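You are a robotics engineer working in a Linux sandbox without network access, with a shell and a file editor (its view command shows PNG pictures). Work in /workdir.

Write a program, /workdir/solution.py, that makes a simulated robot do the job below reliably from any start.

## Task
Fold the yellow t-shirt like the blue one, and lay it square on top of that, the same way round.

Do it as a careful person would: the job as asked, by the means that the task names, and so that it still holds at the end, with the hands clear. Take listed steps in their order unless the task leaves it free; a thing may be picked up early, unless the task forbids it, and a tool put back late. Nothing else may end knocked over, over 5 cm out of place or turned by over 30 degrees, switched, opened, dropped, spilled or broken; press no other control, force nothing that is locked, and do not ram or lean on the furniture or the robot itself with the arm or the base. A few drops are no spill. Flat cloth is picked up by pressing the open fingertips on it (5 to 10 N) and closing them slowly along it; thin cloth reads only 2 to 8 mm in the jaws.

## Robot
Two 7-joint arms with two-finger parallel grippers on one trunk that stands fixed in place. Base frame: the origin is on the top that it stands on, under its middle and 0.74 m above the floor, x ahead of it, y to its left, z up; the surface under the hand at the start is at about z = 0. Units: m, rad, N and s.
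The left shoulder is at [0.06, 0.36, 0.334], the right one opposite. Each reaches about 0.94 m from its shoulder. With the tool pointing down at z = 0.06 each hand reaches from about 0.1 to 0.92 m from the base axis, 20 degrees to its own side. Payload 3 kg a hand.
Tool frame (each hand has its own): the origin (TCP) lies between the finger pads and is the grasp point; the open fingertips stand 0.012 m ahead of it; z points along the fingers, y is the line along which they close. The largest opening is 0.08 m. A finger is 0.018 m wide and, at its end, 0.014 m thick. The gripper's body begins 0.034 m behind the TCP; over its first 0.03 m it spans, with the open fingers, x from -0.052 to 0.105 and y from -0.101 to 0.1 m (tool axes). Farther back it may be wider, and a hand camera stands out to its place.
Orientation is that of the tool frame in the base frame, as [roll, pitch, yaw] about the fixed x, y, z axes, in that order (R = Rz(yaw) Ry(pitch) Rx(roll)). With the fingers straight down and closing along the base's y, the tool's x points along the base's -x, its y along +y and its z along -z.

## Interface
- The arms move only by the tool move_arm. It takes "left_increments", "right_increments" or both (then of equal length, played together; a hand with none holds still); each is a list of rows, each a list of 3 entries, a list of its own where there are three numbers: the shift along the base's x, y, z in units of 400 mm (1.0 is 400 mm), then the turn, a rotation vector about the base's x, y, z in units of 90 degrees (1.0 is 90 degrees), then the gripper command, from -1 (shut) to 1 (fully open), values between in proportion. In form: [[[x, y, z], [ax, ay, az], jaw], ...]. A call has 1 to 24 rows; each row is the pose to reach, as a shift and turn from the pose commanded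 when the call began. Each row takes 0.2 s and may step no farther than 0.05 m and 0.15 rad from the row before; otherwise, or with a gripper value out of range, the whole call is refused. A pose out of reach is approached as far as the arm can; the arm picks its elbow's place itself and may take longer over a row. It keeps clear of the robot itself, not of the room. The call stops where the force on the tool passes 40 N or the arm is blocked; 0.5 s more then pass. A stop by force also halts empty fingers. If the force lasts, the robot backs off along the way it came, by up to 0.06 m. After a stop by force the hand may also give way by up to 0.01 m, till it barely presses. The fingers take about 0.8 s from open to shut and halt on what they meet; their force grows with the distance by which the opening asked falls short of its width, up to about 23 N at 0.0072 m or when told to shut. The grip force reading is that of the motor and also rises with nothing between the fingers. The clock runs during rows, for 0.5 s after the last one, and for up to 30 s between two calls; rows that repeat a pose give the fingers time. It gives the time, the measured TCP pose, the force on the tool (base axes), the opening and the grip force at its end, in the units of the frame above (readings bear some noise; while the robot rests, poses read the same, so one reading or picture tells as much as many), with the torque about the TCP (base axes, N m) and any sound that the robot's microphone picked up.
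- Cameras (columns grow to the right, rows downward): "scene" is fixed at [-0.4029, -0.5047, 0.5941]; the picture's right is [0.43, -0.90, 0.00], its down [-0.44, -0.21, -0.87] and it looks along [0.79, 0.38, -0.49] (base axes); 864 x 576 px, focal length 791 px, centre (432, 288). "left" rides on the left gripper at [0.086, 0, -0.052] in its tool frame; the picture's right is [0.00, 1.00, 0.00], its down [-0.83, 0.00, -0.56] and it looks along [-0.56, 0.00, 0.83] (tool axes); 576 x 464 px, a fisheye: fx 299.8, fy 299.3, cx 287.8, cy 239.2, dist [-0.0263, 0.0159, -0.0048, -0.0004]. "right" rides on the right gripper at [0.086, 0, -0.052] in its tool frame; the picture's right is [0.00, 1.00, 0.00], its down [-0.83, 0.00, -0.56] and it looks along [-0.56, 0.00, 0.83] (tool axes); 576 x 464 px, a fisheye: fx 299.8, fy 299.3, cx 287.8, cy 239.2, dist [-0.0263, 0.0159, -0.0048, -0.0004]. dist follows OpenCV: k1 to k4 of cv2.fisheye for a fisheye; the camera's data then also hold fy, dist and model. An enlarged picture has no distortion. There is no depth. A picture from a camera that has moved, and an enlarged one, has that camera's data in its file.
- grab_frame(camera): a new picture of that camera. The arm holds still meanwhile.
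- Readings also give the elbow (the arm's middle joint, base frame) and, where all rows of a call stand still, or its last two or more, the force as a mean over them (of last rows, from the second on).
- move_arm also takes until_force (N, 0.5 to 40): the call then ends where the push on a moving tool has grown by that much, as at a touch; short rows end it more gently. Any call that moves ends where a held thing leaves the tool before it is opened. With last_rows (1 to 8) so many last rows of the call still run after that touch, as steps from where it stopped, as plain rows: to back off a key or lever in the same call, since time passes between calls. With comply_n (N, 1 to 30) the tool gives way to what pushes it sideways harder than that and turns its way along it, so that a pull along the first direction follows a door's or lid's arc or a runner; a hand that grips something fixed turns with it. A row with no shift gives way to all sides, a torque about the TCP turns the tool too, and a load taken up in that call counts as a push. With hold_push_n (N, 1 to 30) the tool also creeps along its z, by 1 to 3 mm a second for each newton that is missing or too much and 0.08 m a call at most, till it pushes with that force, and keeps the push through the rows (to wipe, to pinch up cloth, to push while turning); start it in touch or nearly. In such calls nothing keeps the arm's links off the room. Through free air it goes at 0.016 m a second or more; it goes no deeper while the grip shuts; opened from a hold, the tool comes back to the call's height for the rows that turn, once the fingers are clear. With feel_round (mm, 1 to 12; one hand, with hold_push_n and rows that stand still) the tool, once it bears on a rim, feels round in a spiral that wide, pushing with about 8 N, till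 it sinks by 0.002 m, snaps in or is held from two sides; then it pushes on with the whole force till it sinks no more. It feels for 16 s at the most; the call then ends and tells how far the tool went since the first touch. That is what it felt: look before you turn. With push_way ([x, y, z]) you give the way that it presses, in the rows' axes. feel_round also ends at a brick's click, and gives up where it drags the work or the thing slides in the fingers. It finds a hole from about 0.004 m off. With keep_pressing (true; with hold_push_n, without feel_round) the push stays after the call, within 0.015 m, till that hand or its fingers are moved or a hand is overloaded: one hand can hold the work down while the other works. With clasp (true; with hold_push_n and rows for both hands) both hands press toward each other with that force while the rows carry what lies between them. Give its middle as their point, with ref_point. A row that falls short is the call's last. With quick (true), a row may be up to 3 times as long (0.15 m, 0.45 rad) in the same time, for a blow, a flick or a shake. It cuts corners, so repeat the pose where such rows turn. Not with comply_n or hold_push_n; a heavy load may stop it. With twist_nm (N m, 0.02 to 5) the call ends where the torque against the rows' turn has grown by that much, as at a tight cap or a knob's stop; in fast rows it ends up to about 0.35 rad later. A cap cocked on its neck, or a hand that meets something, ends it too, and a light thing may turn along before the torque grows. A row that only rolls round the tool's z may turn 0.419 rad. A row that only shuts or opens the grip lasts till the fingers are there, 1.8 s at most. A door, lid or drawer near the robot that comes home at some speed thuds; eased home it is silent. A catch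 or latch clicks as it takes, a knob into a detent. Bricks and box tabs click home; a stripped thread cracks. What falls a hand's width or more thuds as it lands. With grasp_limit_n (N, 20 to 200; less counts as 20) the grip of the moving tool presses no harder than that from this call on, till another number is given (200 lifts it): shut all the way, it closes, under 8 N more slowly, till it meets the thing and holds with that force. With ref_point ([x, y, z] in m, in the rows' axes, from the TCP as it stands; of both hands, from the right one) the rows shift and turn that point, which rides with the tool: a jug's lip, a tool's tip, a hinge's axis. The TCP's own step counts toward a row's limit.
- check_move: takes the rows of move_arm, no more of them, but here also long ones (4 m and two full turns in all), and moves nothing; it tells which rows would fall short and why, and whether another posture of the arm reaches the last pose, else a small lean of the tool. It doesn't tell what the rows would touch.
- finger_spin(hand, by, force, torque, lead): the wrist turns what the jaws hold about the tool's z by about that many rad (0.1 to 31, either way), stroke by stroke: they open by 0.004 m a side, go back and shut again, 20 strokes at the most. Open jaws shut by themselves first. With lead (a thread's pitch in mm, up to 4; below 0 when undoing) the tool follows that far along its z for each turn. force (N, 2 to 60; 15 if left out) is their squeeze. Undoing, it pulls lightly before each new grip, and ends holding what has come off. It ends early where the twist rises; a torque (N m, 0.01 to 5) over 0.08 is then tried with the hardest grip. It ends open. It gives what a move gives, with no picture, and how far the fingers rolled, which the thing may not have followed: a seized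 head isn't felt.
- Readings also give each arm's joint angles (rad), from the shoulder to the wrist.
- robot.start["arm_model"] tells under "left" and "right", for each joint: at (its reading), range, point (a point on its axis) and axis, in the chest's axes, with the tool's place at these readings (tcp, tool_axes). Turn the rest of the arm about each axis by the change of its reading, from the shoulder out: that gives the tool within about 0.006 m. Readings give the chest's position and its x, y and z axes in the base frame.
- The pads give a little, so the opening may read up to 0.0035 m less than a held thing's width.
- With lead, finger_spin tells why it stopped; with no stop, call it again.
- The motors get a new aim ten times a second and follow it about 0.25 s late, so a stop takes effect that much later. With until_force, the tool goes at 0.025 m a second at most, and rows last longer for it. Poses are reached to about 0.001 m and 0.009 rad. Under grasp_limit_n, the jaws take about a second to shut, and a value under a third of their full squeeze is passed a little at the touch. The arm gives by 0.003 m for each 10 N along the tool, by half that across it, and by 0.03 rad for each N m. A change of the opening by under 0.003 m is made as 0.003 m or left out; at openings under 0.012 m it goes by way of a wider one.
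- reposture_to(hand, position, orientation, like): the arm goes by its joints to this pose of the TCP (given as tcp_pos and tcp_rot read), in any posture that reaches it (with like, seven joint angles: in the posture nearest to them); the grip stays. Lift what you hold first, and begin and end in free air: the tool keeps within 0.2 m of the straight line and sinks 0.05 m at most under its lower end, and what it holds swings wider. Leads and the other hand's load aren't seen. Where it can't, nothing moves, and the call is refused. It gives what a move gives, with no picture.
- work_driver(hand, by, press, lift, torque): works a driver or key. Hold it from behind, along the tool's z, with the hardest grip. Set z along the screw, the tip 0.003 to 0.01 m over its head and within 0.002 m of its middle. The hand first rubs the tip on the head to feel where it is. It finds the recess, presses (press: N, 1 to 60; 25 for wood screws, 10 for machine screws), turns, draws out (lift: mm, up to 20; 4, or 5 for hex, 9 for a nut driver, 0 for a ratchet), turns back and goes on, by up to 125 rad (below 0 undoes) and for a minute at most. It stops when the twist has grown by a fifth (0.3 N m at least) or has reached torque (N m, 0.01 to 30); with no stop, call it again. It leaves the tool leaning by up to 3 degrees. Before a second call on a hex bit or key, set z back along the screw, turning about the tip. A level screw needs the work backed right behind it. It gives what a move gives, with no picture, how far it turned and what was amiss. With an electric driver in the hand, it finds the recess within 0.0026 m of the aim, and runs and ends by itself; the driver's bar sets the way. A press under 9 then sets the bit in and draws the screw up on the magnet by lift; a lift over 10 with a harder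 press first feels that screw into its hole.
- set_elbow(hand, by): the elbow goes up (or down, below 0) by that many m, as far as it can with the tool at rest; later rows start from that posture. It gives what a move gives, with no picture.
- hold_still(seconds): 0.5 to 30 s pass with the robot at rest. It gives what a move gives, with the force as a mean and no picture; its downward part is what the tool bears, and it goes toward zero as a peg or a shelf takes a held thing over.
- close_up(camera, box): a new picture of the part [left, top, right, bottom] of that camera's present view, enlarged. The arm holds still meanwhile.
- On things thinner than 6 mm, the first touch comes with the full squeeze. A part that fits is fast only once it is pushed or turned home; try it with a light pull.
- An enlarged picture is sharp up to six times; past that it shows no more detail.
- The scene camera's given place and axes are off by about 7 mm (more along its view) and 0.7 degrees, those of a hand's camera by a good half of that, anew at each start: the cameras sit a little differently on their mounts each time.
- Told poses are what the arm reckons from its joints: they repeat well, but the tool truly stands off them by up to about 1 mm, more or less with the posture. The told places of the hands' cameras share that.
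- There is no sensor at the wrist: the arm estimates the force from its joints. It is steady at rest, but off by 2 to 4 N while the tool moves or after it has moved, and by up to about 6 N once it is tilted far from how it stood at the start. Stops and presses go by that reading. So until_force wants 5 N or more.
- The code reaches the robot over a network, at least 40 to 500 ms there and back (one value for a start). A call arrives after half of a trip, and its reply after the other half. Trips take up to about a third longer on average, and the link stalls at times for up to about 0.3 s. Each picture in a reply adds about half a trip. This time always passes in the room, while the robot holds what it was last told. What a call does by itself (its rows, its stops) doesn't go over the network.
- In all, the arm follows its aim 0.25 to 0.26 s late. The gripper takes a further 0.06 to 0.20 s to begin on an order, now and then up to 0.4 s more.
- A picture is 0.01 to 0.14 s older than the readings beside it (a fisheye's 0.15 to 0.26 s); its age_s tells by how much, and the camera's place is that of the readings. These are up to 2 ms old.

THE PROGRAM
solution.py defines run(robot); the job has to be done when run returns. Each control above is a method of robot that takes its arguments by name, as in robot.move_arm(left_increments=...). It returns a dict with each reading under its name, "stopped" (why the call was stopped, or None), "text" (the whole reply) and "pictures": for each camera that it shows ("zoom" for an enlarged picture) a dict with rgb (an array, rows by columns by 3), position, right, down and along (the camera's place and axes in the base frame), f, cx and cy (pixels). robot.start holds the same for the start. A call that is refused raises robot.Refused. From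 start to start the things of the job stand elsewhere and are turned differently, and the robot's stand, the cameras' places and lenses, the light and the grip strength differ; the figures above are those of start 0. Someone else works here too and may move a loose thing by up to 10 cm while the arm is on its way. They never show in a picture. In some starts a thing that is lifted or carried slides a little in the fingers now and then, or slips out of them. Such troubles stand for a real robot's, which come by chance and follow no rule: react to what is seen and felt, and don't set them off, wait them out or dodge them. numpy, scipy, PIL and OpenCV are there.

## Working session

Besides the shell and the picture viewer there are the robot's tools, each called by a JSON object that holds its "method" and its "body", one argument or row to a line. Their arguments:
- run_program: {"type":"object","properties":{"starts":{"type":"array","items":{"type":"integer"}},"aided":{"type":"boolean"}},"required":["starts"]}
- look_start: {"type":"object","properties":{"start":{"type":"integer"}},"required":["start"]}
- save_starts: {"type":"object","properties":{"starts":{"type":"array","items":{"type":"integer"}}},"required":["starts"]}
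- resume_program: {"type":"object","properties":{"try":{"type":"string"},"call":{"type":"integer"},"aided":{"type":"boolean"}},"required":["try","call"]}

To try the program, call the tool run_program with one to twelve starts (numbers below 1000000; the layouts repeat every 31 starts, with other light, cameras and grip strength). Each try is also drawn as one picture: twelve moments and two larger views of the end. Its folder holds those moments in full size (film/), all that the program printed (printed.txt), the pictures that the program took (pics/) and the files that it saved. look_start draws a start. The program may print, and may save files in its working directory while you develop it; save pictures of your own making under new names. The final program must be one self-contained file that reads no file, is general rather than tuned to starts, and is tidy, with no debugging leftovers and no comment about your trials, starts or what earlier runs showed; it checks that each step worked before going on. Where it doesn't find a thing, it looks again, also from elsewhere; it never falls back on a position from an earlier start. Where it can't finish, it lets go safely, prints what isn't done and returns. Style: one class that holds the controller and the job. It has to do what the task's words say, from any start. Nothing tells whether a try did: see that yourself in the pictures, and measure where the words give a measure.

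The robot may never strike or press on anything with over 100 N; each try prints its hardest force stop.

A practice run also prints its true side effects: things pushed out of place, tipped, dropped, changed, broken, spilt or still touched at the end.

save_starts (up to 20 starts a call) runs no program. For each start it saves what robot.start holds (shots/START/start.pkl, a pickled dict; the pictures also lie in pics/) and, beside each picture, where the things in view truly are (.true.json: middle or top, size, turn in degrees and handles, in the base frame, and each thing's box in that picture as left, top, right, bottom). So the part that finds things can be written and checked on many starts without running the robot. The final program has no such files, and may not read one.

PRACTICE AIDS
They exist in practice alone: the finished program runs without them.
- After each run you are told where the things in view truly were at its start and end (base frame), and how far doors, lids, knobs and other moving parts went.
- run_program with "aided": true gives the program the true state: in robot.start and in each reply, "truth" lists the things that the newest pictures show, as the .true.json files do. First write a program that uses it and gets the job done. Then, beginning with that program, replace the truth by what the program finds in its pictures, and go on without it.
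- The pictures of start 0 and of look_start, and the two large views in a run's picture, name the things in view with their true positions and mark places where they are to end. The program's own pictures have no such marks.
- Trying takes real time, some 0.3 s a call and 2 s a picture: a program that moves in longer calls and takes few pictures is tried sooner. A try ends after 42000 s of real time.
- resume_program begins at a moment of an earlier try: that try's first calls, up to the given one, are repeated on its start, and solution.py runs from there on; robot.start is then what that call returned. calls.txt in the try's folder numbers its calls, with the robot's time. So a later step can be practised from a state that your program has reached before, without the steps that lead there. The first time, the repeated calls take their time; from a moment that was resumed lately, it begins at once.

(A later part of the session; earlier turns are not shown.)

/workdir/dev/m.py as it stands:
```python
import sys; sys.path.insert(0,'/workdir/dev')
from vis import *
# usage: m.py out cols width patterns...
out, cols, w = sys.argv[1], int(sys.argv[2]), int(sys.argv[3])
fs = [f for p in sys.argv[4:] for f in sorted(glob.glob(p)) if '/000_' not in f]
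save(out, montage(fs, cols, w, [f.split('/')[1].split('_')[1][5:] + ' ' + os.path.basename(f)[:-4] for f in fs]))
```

View /workdir/tmp/a.png

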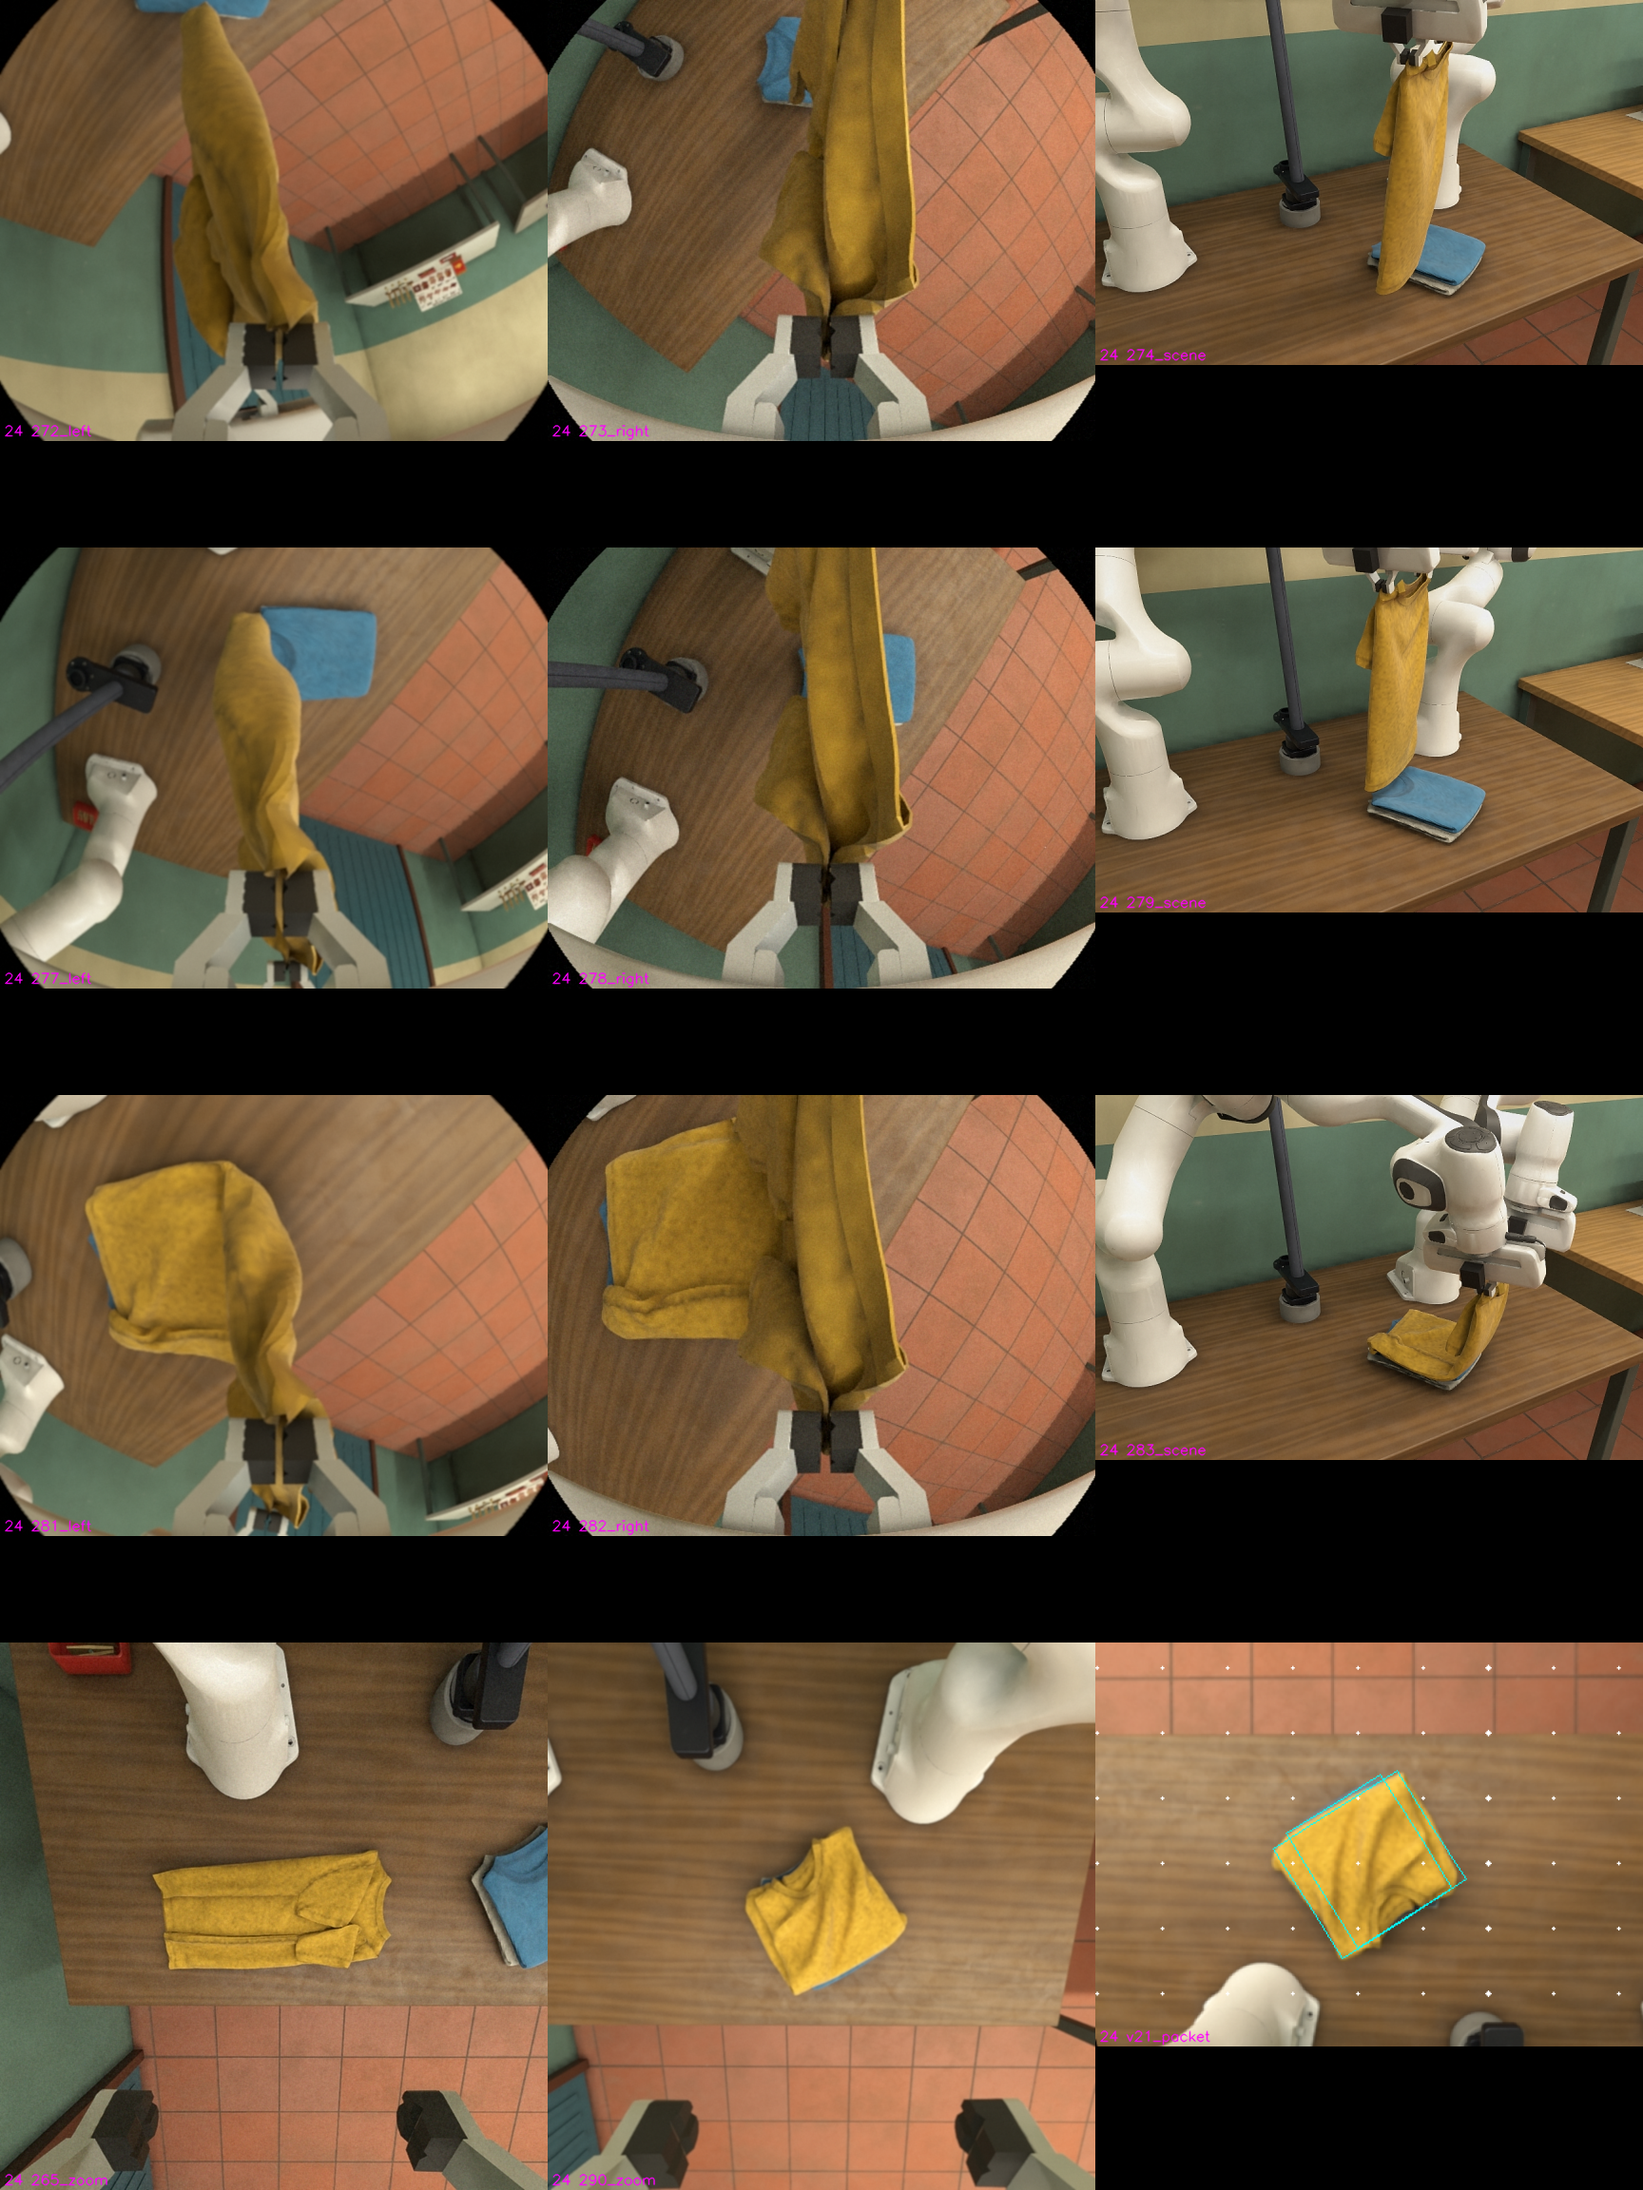

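```bash
cd /workdir
python dev/m.py tmp/a.png 5 400 'runs/023_start*/v*slanting.png'; cat dev/fits.py | head -50
```

```text
"""fits.py out TAG cols width runs... : redo the fit offline on the close-ups at a trace tag"""
import sys,re,glob,os,ast; sys.path[:0]=['/workdir/dev','/workdir/tmp']
import numpy as np, cv2, vis
import core as so
out,tag,cols,w=sys.argv[1],sys.argv[2],int(sys.argv[3]),int(sys.argv[4])
np.set_printoptions(precision=3,suppress=True,linewidth=200)
X=so.ShirtFolder; x=X.__new__(X)
ims=[]
for pat in sys.argv[5:]:
  for d in sorted(glob.glob(pat)):
    calls=[l.split() for l in open(d+'/calls.txt')]
    zooms=sorted(glob.glob(d+'/pics/*zoom*.png')); zt=[float(c[1]) for c in calls if c[3]=='close_up'][-len(zooms):]
    truth=None
    for l in open(d+'/log.txt'):
        m=re.search(r'cross (\S+) (\[\[.*\]\]) neck (\[.*?\])',l)
        if m: truth=np.array(ast.literal_eval(m[2])+[ast.literal_eval(m[3])]); cross=float(m[1])
        ws=l.split()
        if len(ws)>2 and ws[2]==tag:
            t=float(ws[0]); k=min(range(len(zt)),key=lambda i:abs(zt[i]-t-.1))
            p=vis.load(zooms[k]); v=x.top_view(p,.004); mk=x.yellow(v); c=so.MAP[mk].mean(0)
            g=np.stack(np.meshgrid(c[0]+np.arange(.2,-.2,-.001),c[1]+np.arange(.29,-.29,-.001),.004,indexing='ij'),3)[:,:,0]
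            im=X.sample(p,g); im=np.clip(im.astype(float)*200/np.percentile(im[...,0],95),0,255).astype(np.uint8)
            px=lambda q:(int((c[1]+.29-q[1])*1000),int((c[0]+.2-q[0])*1000))
            if truth is not None:
                for q,col in zip(truth,[(255,0,0),(255,0,255),(0,0,255),(0,255,255),(0,255,0)]): cv2.circle(im,px(q),4,col,-1)
            lie=x.fit_slanting(mk) if tag=='slanting' else x.fit_flat(mk)
            cv2.polylines(im,[np.array([px(q) for q in lie.corners])],True,(0,255,255),1)
            x.table=np.array([.7,-1,1]); cv2.circle(im,px(x.shoulder_grip(lie,mk).place),6,(255,255,255),2)
            extra=''
            if tag=='lie':
                extra=f' front {x.neckline(p,lie.collar,lie.frame,.004,(0.3,1.45))[0]:.2f} cross {cross}'
                if hasattr(x,'roughness'): extra+=f' rough {x.roughness(p,lie):.3f}'
            print(os.path.basename(d),t,lie.shape,round(lie.error,4),extra)
            cv2.putText(im,f"{os.path.basename(d)} t={t:.0f} e={lie.error*1000:.1f}",(5,390),0,.7,(255,255,255),2)
            ims.append(cv2.resize(im,(w,int(w*400/580)),interpolation=cv2.INTER_AREA))
while len(ims)%cols: ims.append(ims[0]*0)
cv2.imwrite(out,np.vstack([np.hstack(ims[i:i+cols]) for i in range(0,len(ims),cols)])[...,::-1])
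```

View /workdir/tmp/a.png

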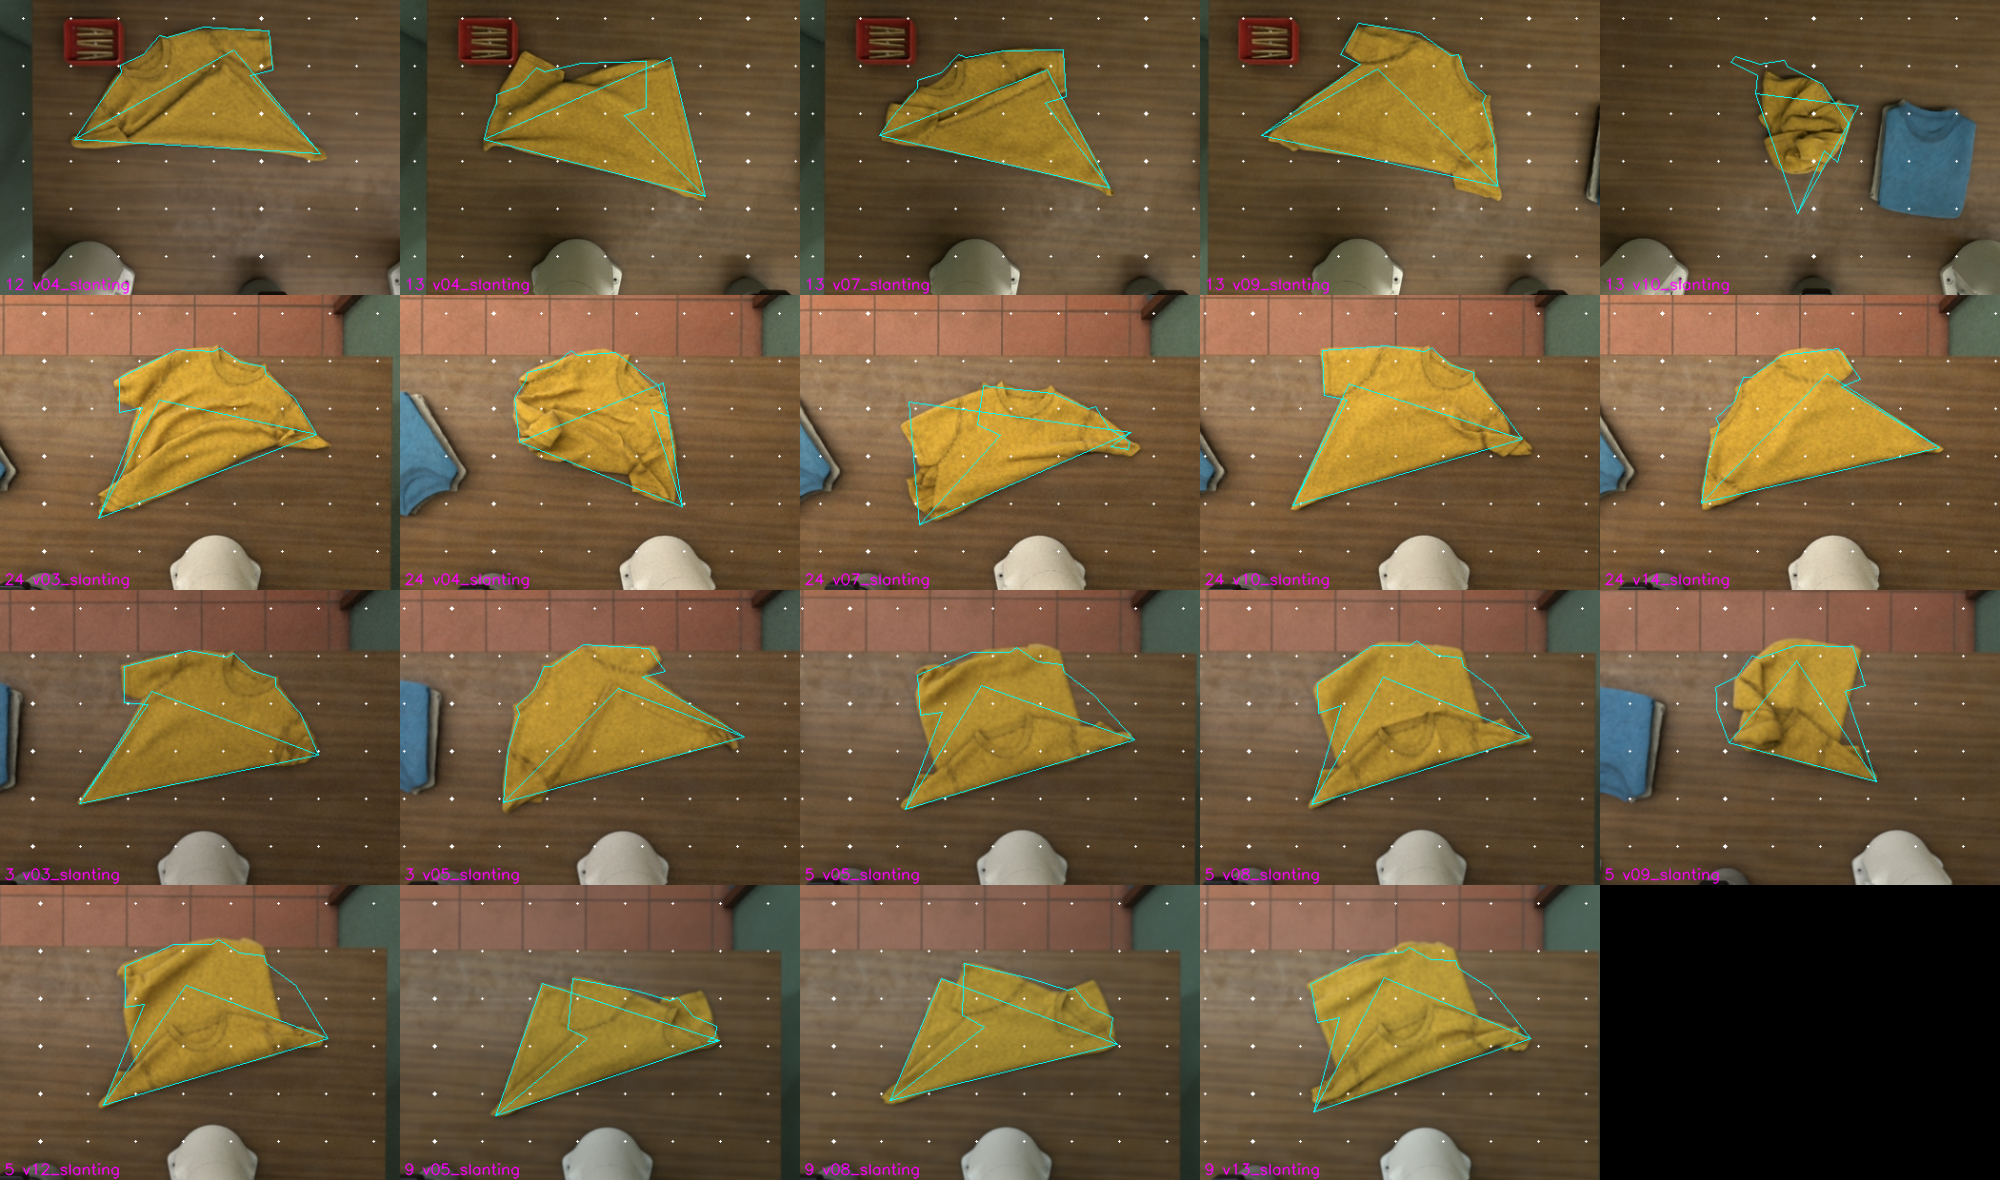

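```bash
cd /workdir && wc -l src/*.py && cat src/00_head.py src/10_arm.py
```

```text
  124 src/00_head.py
  199 src/10_arm.py
  110 src/20_sight.py
  123 src/25_shirt.py
  259 src/30_cloth.py
  400 src/40_job.py
 1215 total
"""Shake out a crumpled t-shirt, fold it like the blue one and lay it on that pile."""
from collections import namedtuple
from itertools import product

import cv2
import numpy as np
from scipy import ndimage
from scipy.optimize import least_squares
from scipy.spatial.transform import Rotation

HANDS = ("left", "right")
SIDE = {"left": 1.0, "right": -1.0}
OTHER = {"left": "right", "right": "left"}

# The right arm with all joints at zero, from its shoulder; the left one is its mirror image.
SHOULDER = np.array([0.06, -0.36, 0.334])
JOINT_POINTS = np.array([[0, 0, 0], [0, 0, 0], [0, 0, 0.316], [0.0825, 0, 0.316], [0, 0, 0.7], [0, 0, 0.7],
                         [-0.088, 0, 0.907]])
JOINT_LOW = np.array([-2.7, -1.6, -2.7, 0.75, -2.7, -0.4, -3.5])
JOINT_HIGH = np.array([2.7, 1.6, 2.7, 2.93, 2.7, 3.0, 1.95])
# Balls that cover an arm: the joint that carries each, its offset from that joint's point, its radius.
BALLS = np.array([
    [0, 0, 0, -0.27, 0.09], [0, 0, 0, -0.13, 0.065], [0, 0, 0.065, 0, 0.065], [0, 0, -0.065, 0, 0.065],
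    [1, 0, 0, 0.11, 0.075], [1, 0, 0, 0.21, 0.062], [2, 0.0825, 0.06, 0, 0.062], [2, 0.0825, -0.06, 0, 0.062],
    [3, -0.0825, 0, 0.09, 0.062], [4, 0, 0, -0.2, 0.068], [4, 0, 0, -0.1, 0.085], [4, 0, 0.075, -0.01, 0.052],
    [4, 0, -0.075, -0.01, 0.052], [5, 0, 0, 0, 0.055], [5, -0.088, 0, -0.015, 0.055], [6, 0, 0, -0.135, 0.06],
    [6, 0, 0.068, -0.067, 0.04], [6, 0, -0.068, -0.067, 0.04], [6, -0.012, 0, -0.06, 0.042],
    [6, 0.086, 0, -0.056, 0.033], [6, 0, 0, -0.012, 0.024]])
TRUNK_BALLS, WRIST_BALLS, HAND_BALLS = slice(0, 5), slice(11, None), slice(16, 20)
MAST = np.array([-0.04, 0.0])
TIP = 0.012
FINGERS_DOWN = np.diag([-1.0, 1.0, -1.0])

# How dearly a hand's yaw, tilt and roll may depart from those asked.
LOOSE, HOLDING, PINCHING, AIMING = (0.1, 0.4, 0.4), (1.5, 1.0, 1.0), (2.0, 2.0, 60.0), (2.0, 10.0, 10.0)

# The grid of all top views, and the heights of the floor and of the pile's top.
CELL = 0.002
MAP = np.stack(np.meshgrid(np.arange(0.0, 0.72, CELL), np.arange(-1.0, 1.0, CELL), indexing="ij"), 2)
FLOOR, PILE_TOP = -0.74, 0.04

# The flat shirt, as depth below the collar's tips and distance from the middle line.
LENGTH = 0.425
COLLAR = np.array([[0.014, 0.06], [0.0, 0.051], [0.012, 0.0], [0.0, -0.051], [0.014, -0.06]])
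SHOULDER_SEAM, ARMPIT = np.array([0.043, 0.135]), np.array([0.183, 0.15])
SLEEVE_EDGES = np.array([[0.015, 0.042], [0.072, 0.1]])
NECKLINE = ((0.062, 0.045), (0.079, 0.059))

# The folded shirt's width between the creases at its collar end and at its hem.
WIDTHS = (0.196, 0.19)
# How far its collar's tips and its fold lie from its middle, and the length of cloth that the fold takes up.
COLLAR_END, FOLD_END, BEND = 0.113, 0.107, 0.015

# A folded shirt, with the heading of its collar end; a flat one, with the axes of its depth and side as rows of frame.
Box = namedtuple("Box", "middle heading length width")
Lie = namedtuple("Lie", "collar frame shape corners error")
# Where cloth is laid: the middle of the hands that lay it, the heading in which it trails, and how awkward that is.
Spot = namedtuple("Spot", "middle heading cost")
# A pinch: where, the line along which the jaws close, their gap, the height under the cloth, whether the finger at
# the back of that line keeps its place, and the roll that sets the other finger lower.
Grip = namedtuple("Grip", "place out gap level anchored roll", defaults=(0.0, True, 0.0))


def unit(v):
    v = np.asarray(v, float)
    return v / (np.linalg.norm(v) + 1e-12)


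def heading(v):
    return float(np.arctan2(v[1], v[0]))


def along(angle):
    return np.array([np.cos(angle), np.sin(angle)])


def left_of(v):
    return v[..., ::-1] * [-1, 1]


def axes_of(angle):
    """The matrix that turns level vectors by that angle."""
    return np.column_stack([along(angle), along(angle + np.pi / 2)])


def wrap(angle):
    return (angle + np.pi) % (2 * np.pi) - np.pi


def tool_axes(angles):
    """The tool's axes for yaw, tilt (about the closing line) and roll; all zero is fingers down, camera behind."""
    angles = np.asarray(angles, float)
    turns = Rotation.from_euler("ZYX", angles.reshape(-1, 3)).as_matrix()
    return (turns @ FINGERS_DOWN).reshape(angles.shape + (3,))


class Trouble(Exception):
    """A step did not go as meant; it is tried again from a fresh look."""


class Mess(Trouble):
    """The shirt is not in the shape that a step needs; it has to be shaken out anew."""


class NoWay(Trouble):
    """A planned move is not safe, and nothing has moved."""


class ShirtFolder:
    """The controller of both arms and the job. A pose is x, y, z, yaw, tilt, roll and the jaws' opening."""

    def __init__(self, robot):
        self.robot = robot
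        self.state = robot.start
        self.pose = {}
        self.opening = {h: 0.08 for h in HANDS}
        self.walls = np.array([-0.21, 0.62, -0.56, 0.56])
        self.room = np.ones(MAP.shape[:2])
        self.table = self.pile = self.shirt_at = self.collar = None
        self.chance = np.random.default_rng(0)
        self.read(robot.start)

    def trace(self, *words, **things):
        pass

    # ------------------------------------------------------------------ moving

    def read(self, reply):
        """Take over a reply's readings, with each yaw counted as the wrist has wound it."""
        self.state = reply
        for h in HANDS:
            place, joints = np.array(reply[h + "_tcp_pos"], float), reply[h + "_joint angles"]
            axes = Rotation.from_euler("xyz", reply[h + "_tcp_rot"]).as_matrix()
            angles = Rotation.from_matrix(axes @ FINGERS_DOWN).as_euler("ZYX")
            wound = heading(place[:2] - self.shoulder(h)) + SIDE[h] * joints[6]
            angles[0] = wound + wrap(angles[0] - wound)
            self.pose[h] = np.r_[place, angles, self.opening[h]]
        return reply

    @staticmethod
    def shoulder(hand):
        return SHOULDER[:2] * [1, -SIDE[hand]]

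    def send(self, rows, **options):
        """One call of move_arm through the poses rows[hand]."""
        for h, poses in rows.items():
            shifts = (poses[:, :3] - self.pose[h][:3]) / 0.4
            turns = Rotation.from_matrix(tool_axes(poses[:, 3:6]) @ tool_axes(self.pose[h][3:6]).T).as_rotvec()
            jaws = np.clip(poses[:, 6] / 0.04 - 1, -1, 1)
            options[h + "_increments"] = [[s.tolist(), (t / (np.pi / 2)).tolist(), float(j)]
                                          for s, t, j in zip(shifts, turns, jaws)]
            self.opening[h] = float(poses[-1, 6])
        return self.read(self.robot.move_arm(**options))

    def follow(self, route, step=0.045):
        """Move through the poses route[hand], both hands in step; step is the way per row, for each leg."""
        chains = {h: np.vstack([self.pose[h], poses]) for h, poses in route.items()}
        legs = np.abs(np.diff(np.stack(list(chains.values())), axis=1))
        counts = np.maximum(np.linalg.norm(legs[..., :3], axis=2) / step, legs[..., 3:6].sum(2) / 0.14).max(0)
        rows = {h: self.spread(chain, np.ceil(counts + 1e-6).astype(int)) for h, chain in chains.items()}
        total = len(next(iter(rows.values())))
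        for part in np.array_split(np.arange(total), -(-total // 24)):
            reply = self.send({h: poses[part] for h, poses in rows.items()})
            if reply["stopped"]:
                raise Trouble(reply["stopped"])
            if any(np.linalg.norm(self.pose[h][:3] - rows[h][part[-1], :3]) > 0.02 for h in rows):
                self.trace("short", [line for line in reply["text"].splitlines() if "reach" in line])
                raise Trouble("a hand fell short of its way")

    @staticmethod
    def spread(chain, counts):
        """The poses along a chain (second last axis) with counts[i] steps on leg i."""
        legs = np.repeat(np.arange(len(counts)), counts)
        share = np.concatenate([np.arange(1, n + 1) / n for n in counts])[:, None]
        return chain[..., legs, :] * (1 - share) + chain[..., legs + 1, :] * share

    # ---------------------------------------------------------------- planning

    @staticmethod
    def links(joints):
        """Each joint's point and axes for a batch of right-arm postures; the last point is the TCP."""
        x, y, z = (np.tile(axis, (len(joints), 1)) for axis in np.eye(3))
        point, points, frames = np.tile(SHOULDER, (len(joints), 1)), [], []
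        for i, (dx, _, dz) in enumerate(np.diff(JOINT_POINTS, axis=0, prepend=0)):
            point = point + dx * x + dz * z
            c, s = np.cos(joints[:, i:i + 1]), np.sin(joints[:, i:i + 1])
            if i % 2:
                x, z = c * x - s * z, s * x + c * z
            else:
                x, y = c * x + s * y, c * y - s * x
            points.append(point)
            frames.append(np.stack([x, y, z], 2))
        return np.stack(points, 1), np.stack(frames, 1)

    def foresee(self, hand, poses):
        """The joints, the balls and the tool's lag as the arm follows each of a batch of ways by least motion."""
        flip = -SIDE[hand]
        places, axes = poses[..., :3] * [1, flip, 1], tool_axes(poses[..., 3:6] * [flip, 1, flip])
        joints = np.tile(self.state[hand + "_joint angles"], (len(poses), 1))
        points, frames = self.links(joints)
        carrier, way = BALLS[:, 0].astype(int), []
        for i in range(poses.shape[1]):
            hinges = frames[:, np.arange(7), :, [2, 1, 2, 1, 2, 1, 2]].swapaxes(0, 1)
            slope = np.concatenate([np.cross(hinges, points[:, 6:] - points), hinges], 2)
            turn = axes[:, i] @ frames[:, 6].swapaxes(1, 2)
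            twist = (turn - turn.swapaxes(1, 2))[:, [2, 0, 1], [1, 2, 0]] / 2
            miss = np.concatenate([places[:, i] - points[:, 6], twist], 1)[..., None]
            joints = joints + (slope @ np.linalg.solve(slope.swapaxes(1, 2) @ slope + 2e-4 * np.eye(6), miss))[..., 0]
            points, frames = self.links(joints)
            balls = points[:, carrier] + (frames[:, carrier] * BALLS[:, None, 1:4]).sum(3)
            way.append((joints, balls * [1, flip, 1], np.linalg.norm(places[:, i] - points[:, 6], axis=1)))
        return [np.stack(part, 1) for part in zip(*way)]

    def faults(self, ways):
        """How far, in metres, each step of a batch of ways comes within the margins of each kind of danger."""
        def gaps(a, b, radii_a, radii_b):
            squares = (a * a).sum(3)[..., None] + (b * b).sum(3)[..., None, :] - 2 * a @ b.swapaxes(2, 3)
            return (np.sqrt(np.abs(squares)) - radii_b).min(3) - radii_a

        radii, found, bodies = BALLS[:, 4], [], []
        for h in HANDS:
            if h not in ways:
                bodies.append(self.foresee(h, self.pose[h][None, None])[1])
                continue
            joints, balls, lag = self.foresee(h, ways[h])
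            x, y, z = np.moveaxis(balls, 3, 0)
            ground = np.maximum(0, PILE_TOP - self.room_at(balls[..., :2]))
            ground += 0.025 * (self.room_at(ways[h][..., None, :2]) == 0)
            pressing = (ways[h][..., 2:3] < 0.07) & (ways[h][..., 6:] > 0)
            room = np.minimum.reduce([x - self.walls[0], self.walls[1] - x, y - self.walls[2], self.walls[3] - y])
            found += [0.15 * np.maximum(JOINT_LOW - joints, joints - JOINT_HIGH), lag[..., None] - 0.006,
                      0.02 * (0.25 - joints[..., 5:6]) * pressing,
                      2 * (radii - room)[..., 4:], radii + 0.055 - np.hypot(x - MAST[0], y - MAST[1]),
                      radii + 0.075 - np.linalg.norm(balls - [0, 0, 0.06], axis=3),
                      np.maximum(radii + 0.008 - z, radii + ground - z)[..., HAND_BALLS],
                      0.025 - gaps(balls[:, :, WRIST_BALLS], balls[:, :, TRUNK_BALLS], radii[WRIST_BALLS],
                                   radii[TRUNK_BALLS])]
            bodies.append(balls)
        found.append(1.5 * (0.025 - gaps(*bodies, radii, radii)))
        return np.stack([np.linalg.norm(np.maximum(f, 0), axis=2) for f in found], 2)

    def leanings(self, route, weights):
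        """First guesses at the hands' turns: none, wrists drawn back into easy reach, and wrists leaning apart too."""
        guesses = np.zeros((3,) + weights.shape)
        for i, (h, poses) in enumerate(route.items()):
            arm = poses[:, :2] - self.shoulder(h)
            radius = np.linalg.norm(arm, axis=1, keepdims=True)
            span = np.hypot(radius - 0.088, poses[:, 2:3] - 0.127)
            gap = poses[:, :2] - route.get(OTHER[h], poses)[:, :2]
            reaching = arm / radius * (np.clip(span, 0.27, 0.68) - span) / 0.2
            parting = 2 * gap * (np.linalg.norm(gap, axis=1, keepdims=True) < 0.22)
            for guess, lean in zip(guesses[1:], (reaching, reaching + parting)):
                ahead = along(poses[:, 3]).T
                guess[i, :, 1] = 1.2 * (lean * ahead).sum(1)
                guess[i, :, 2] = -(lean * left_of(ahead)).sum(1) * (weights[i, :, 2] < 20)
        return guesses

    def ease(self, route, stiffness, rounds):
        """Turn the hands of a route as little as keeps the arms clear; gives route, cost and worst fault."""
        hands = list(route)
        chains = np.stack([np.vstack([self.pose[h], route[h]]) for h in hands])
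        legs = np.abs(np.diff(chains, axis=1))
        lengths = np.linalg.norm(legs[..., :3], axis=2)
        counts = np.ceil(np.maximum(lengths / 0.05, legs[..., 3:6].sum(2) / 0.25).max(0) + 1e-6).astype(int)
        weights = np.array([stiffness[h] for h in hands], float)
        steady = 0.08 / (lengths[:, 1:, None] + 0.02)
        present = self.faults({h: self.pose[h][None, None] for h in hands})

        def errors(turns):
            tried = np.repeat(chains[None], len(turns), 0)
            tried[:, :, 1:, 3:6] += turns
            faults = self.faults({h: self.spread(tried[:, i], counts) for i, h in enumerate(hands)})
            faults = np.maximum(faults - present * 0.7 ** np.arange(faults.shape[1])[:, None], 0)
            parts = (turns * weights, np.diff(turns, axis=2) * steady, 80 * faults)
            return np.concatenate([p.reshape(len(turns), -1) for p in parts], 1), faults.max((1, 2)), tried

        def best_of(options):
            found = errors(options)
            best = np.argmin((found[0] ** 2).sum(1))
            return options[best], *(part[best] for part in found)

        turns, error, worst, tried = best_of(self.leanings(route, weights))
        nudges = 0.02 * np.eye(turns.size).reshape((-1,) + turns.shape)
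        stuck = False
        for _ in range(rounds):
            if worst < 0.001 and not turns.any() or stuck and worst < 0.008:
                break
            if stuck:
                knots = self.chance.normal(0, 0.35, (120, len(hands), 4, 3)) * self.chance.random((120, len(hands), 1, 1))
                moves = ndimage.zoom(knots, (1, 1, turns.shape[1] / 4, 1), order=1) * (weights < 20)
            else:
                slope = (errors(turns + nudges)[0] - error) / 0.02
                moves = np.array([np.linalg.solve(slope @ slope.T + damping * np.eye(turns.size), -slope @ error)
                                  for damping in (0.01, 0.3, 2, 10, 60, 400)])
            before = error @ error
            moves = np.clip(moves, -0.5, 0.5).reshape((-1,) + turns.shape)
            turns, error, worst, tried = best_of(np.concatenate([turns[None], turns + moves]))
            stuck = error @ error > 0.98 * before or error @ error > 0.9 * before and worst > 0.02 and not stuck
        return {h: tried[i, 1:] for i, h in enumerate(hands)}, error @ error + 0.004 * counts.sum() + (worst / 0.006) ** 2, worst

    def plan(self, route, stiffness, detour=False):
        """The cost and the best form of a route; with a detour to its start, the hands may be turned by half turns."""
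        route = {h: np.array(poses, float) for h, poses in route.items()}
        choices = []
        for h, poses in route.items():
            arm = np.arctan2(*(poses[:, :2] - self.shoulder(h)).T[::-1])
            middle = np.mean(arm - poses[:, 3]) - 0.78 * SIDE[h]
            choices.append(sorted(np.pi * np.arange(-6, 7), key=lambda turn: abs(turn - middle))[:2] if detour else [0.0])
        variants = [{h: poses * [1, 1, 1, 1, np.cos(turn), np.cos(turn), 1] + turn * np.eye(7)[3]
                     for (h, poses), turn in zip(route.items(), choice)} for choice in product(*choices)]
        if detour:
            variants = [{h: np.vstack([self.between(h, self.pose[h], poses[0]), poses]) for h, poses in variant.items()}
                        for variant in variants]
        if len(variants) > 2:
            variants.sort(key=lambda variant: self.ease(variant, stiffness, 3)[1])
        eased = []
        for variant in variants:
            eased.append(self.ease(variant, stiffness, 18))
            best, cost, worst = min(eased, key=lambda found: found[1])
            if len(eased) > 1 and worst < 0.009:
                break
        self.trace("plan", cost=cost, worst=worst)
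        return (cost if worst < 0.02 else np.inf), best
```

```bash
cd /workdir && cat src/20_sight.py
```

```text
    # ------------------------------------------------------------------ seeing

    def photo(self, hand):
        return self.robot.grab_frame(camera=hand)["pictures"][hand]

    @staticmethod
    def sample(picture, points):
        """The picture's colours at a sheet of points in the base frame; black where it does not show them."""
        x, y, z = ((points - picture["position"]) @ np.array(picture[axis]) for axis in ("right", "down", "along"))
        radius = np.hypot(x, y) + 1e-9
        angle = np.minimum(np.arctan2(radius, z), 1.5)
        if picture.get("model") == "fisheye":
            bent = angle * np.polyval(np.r_[picture["dist"][::-1], 1], angle ** 2) + 9 * (angle > 1.0)
        else:
            bent = np.tan(angle)
        u = picture["cx"] - 0.5 + picture["f"] * bent * x / radius
        v = picture["cy"] - 0.5 + picture.get("fy", picture["f"]) * bent * y / radius
        return cv2.remap(picture["rgb"], u.astype(np.float32), v.astype(np.float32), cv2.INTER_LINEAR)

    def top_view(self, picture, height):
        """The picture as a map of the level plane at that height."""
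        return self.sample(picture, np.dstack([MAP, np.full(MAP.shape[:2], height)]))

    @staticmethod
    def tints(image):
        """Redness, yellowness and brightness, as logarithms so that shade does not change the first two."""
        red, green, blue = np.moveaxis(np.log(cv2.GaussianBlur(image.astype(np.float32), (0, 0), 0.7) + 4), 2, 0)
        return red - green, green - blue, green

    @staticmethod
    def largest(mask):
        """The largest patch of a mask, without its holes."""
        labels, count = ndimage.label(ndimage.binary_opening(mask, iterations=1))
        if not count:
            return labels > 0
        return ndimage.binary_fill_holes(labels == 1 + np.argmax(np.bincount(labels.ravel())[1:]))

    def yellow(self, image):
        redness, yellowness, _ = self.tints(image)
        core = self.largest((yellowness > 0.72) & (redness < 0.5))
        if core.sum() < 100:
            return core & False
        return self.largest((yellowness > np.median(yellowness[core]) - 0.33) & (redness < 0.55)
                            & ndimage.binary_dilation(core, iterations=10))

    def blue(self, image):
        redness, yellowness, _ = self.tints(image)
        return self.largest((redness < -0.15) & (yellowness < -0.02) & (redness + yellowness < -0.35))

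    def map_table(self, pictures):
        """Find the table's edges, the walls beyond them and the room left between the things on it."""
        view = np.where(MAP[..., 1:] > 0, *(self.top_view(pictures[h], 0.0) for h in HANDS))
        redness, _, brightness = self.tints(view)
        x, y = MAP[:, 0, 0], MAP[0, :, 1]
        shirt = ndimage.binary_dilation(self.yellow(view), iterations=5)
        for h in HANDS:
            half = SIDE[h] * y > 0
            redness[:, half] -= np.median(redness[np.ix_((x > 0.15) & (x < 0.45), half & (np.abs(y) < 0.45))])
        wood = (np.abs(ndimage.uniform_filter(redness, 5)) < 0.085) & (brightness > 2.5)
        top = wood | shirt | ndimage.binary_dilation(self.blue(view), iterations=12)

        def edge(places, share, start):
            beyond = places[(places > start) & (share < 0.4)]
            return beyond.min() if beyond.size else places.max()

        far = edge(x, top[:, np.abs(y) < 0.45].mean(1), 0.3)
        across = top[(x > 0.15) & (x < far - 0.02)].mean(0)
        left, right = edge(y, across, 0.4), -edge(-y, across, 0.4)
        self.table = np.array([far, right, left])
        front = 1.0 if self.floor_shows(pictures, far) else far
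        self.walls = np.array([min(far - 0.725, -0.2), front, right - 0.02, left + 0.02])
        inside = (x < far - 0.01)[:, None] & (y > right + 0.01) & (y < left - 0.01)
        things = ndimage.binary_opening(inside & ~wood & ~shirt, iterations=4)
        self.room = ndimage.distance_transform_edt(~things & (self.beyond(self.pile, MAP) > 0)) * CELL

    def room_at(self, points):
        """How far points on the table are from the nearest thing."""
        cells = np.moveaxis((np.atleast_2d(points) - MAP[0, 0]) / CELL, -1, 0)
        return ndimage.map_coordinates(self.room, cells, order=0, mode="nearest")

    def floor_shows(self, pictures, far):
        """Whether both cameras see the same floor beyond the table's far edge, so that no wall stands there."""
        eye = np.mean([pictures[h]["position"] for h in HANDS], 0)
        start = eye[0] + (far + 0.015 - eye[0]) * (eye[2] - FLOOR) / eye[2]
        floor = np.stack(np.meshgrid(start + np.arange(0, 0.26, 0.004), np.arange(-0.6, 0.6, 0.004), FLOOR,
                                     indexing="ij"), 3)[:, :, 0]
        grains = []
        for h in HANDS:
            brightness = self.tints(self.sample(pictures[h], floor))[2]
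            grains.append(np.clip(brightness - cv2.GaussianBlur(brightness, (0, 0), 4), -0.05, 0.05))
        match = cv2.matchTemplate(grains[0], grains[1][8:-8, 8:-8], cv2.TM_CCOEFF_NORMED).max()
        self.trace("floor", match=match)
        return match > 0.22

    def find_pile(self, picture):
        """The blue shirt, whose collar end is the one with seams; None unless all of it shows."""
        view = self.top_view(picture, PILE_TOP)
        mask = ndimage.binary_opening(self.blue(view), iterations=5)
        if mask.sum() * CELL ** 2 < 0.028:
            return None
        _, sides, angle = cv2.minAreaRect(MAP[mask].astype(np.float32))
        box = self.fit_box(mask, np.radians(angle + 90 * (sides[1] > sides[0])))
        brightness = self.tints(view)[2]
        lines = np.maximum(cv2.GaussianBlur(brightness, (0, 0), 3) - cv2.GaussianBlur(brightness, (0, 0), 1), 0)
        ahead, aside = np.moveaxis((MAP - box.middle) @ axes_of(box.heading), 2, 0)
        ends = [np.mean(lines[(np.abs(way * ahead - box.length / 2 + 0.05) < 0.025) & (np.abs(aside) < 0.045)] ** 2)
                for way in (1, -1)]
        self.trace("pile", ends=np.sqrt(ends))
        return box._replace(heading=wrap(box.heading + np.pi * (ends[1] > ends[0])))
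```

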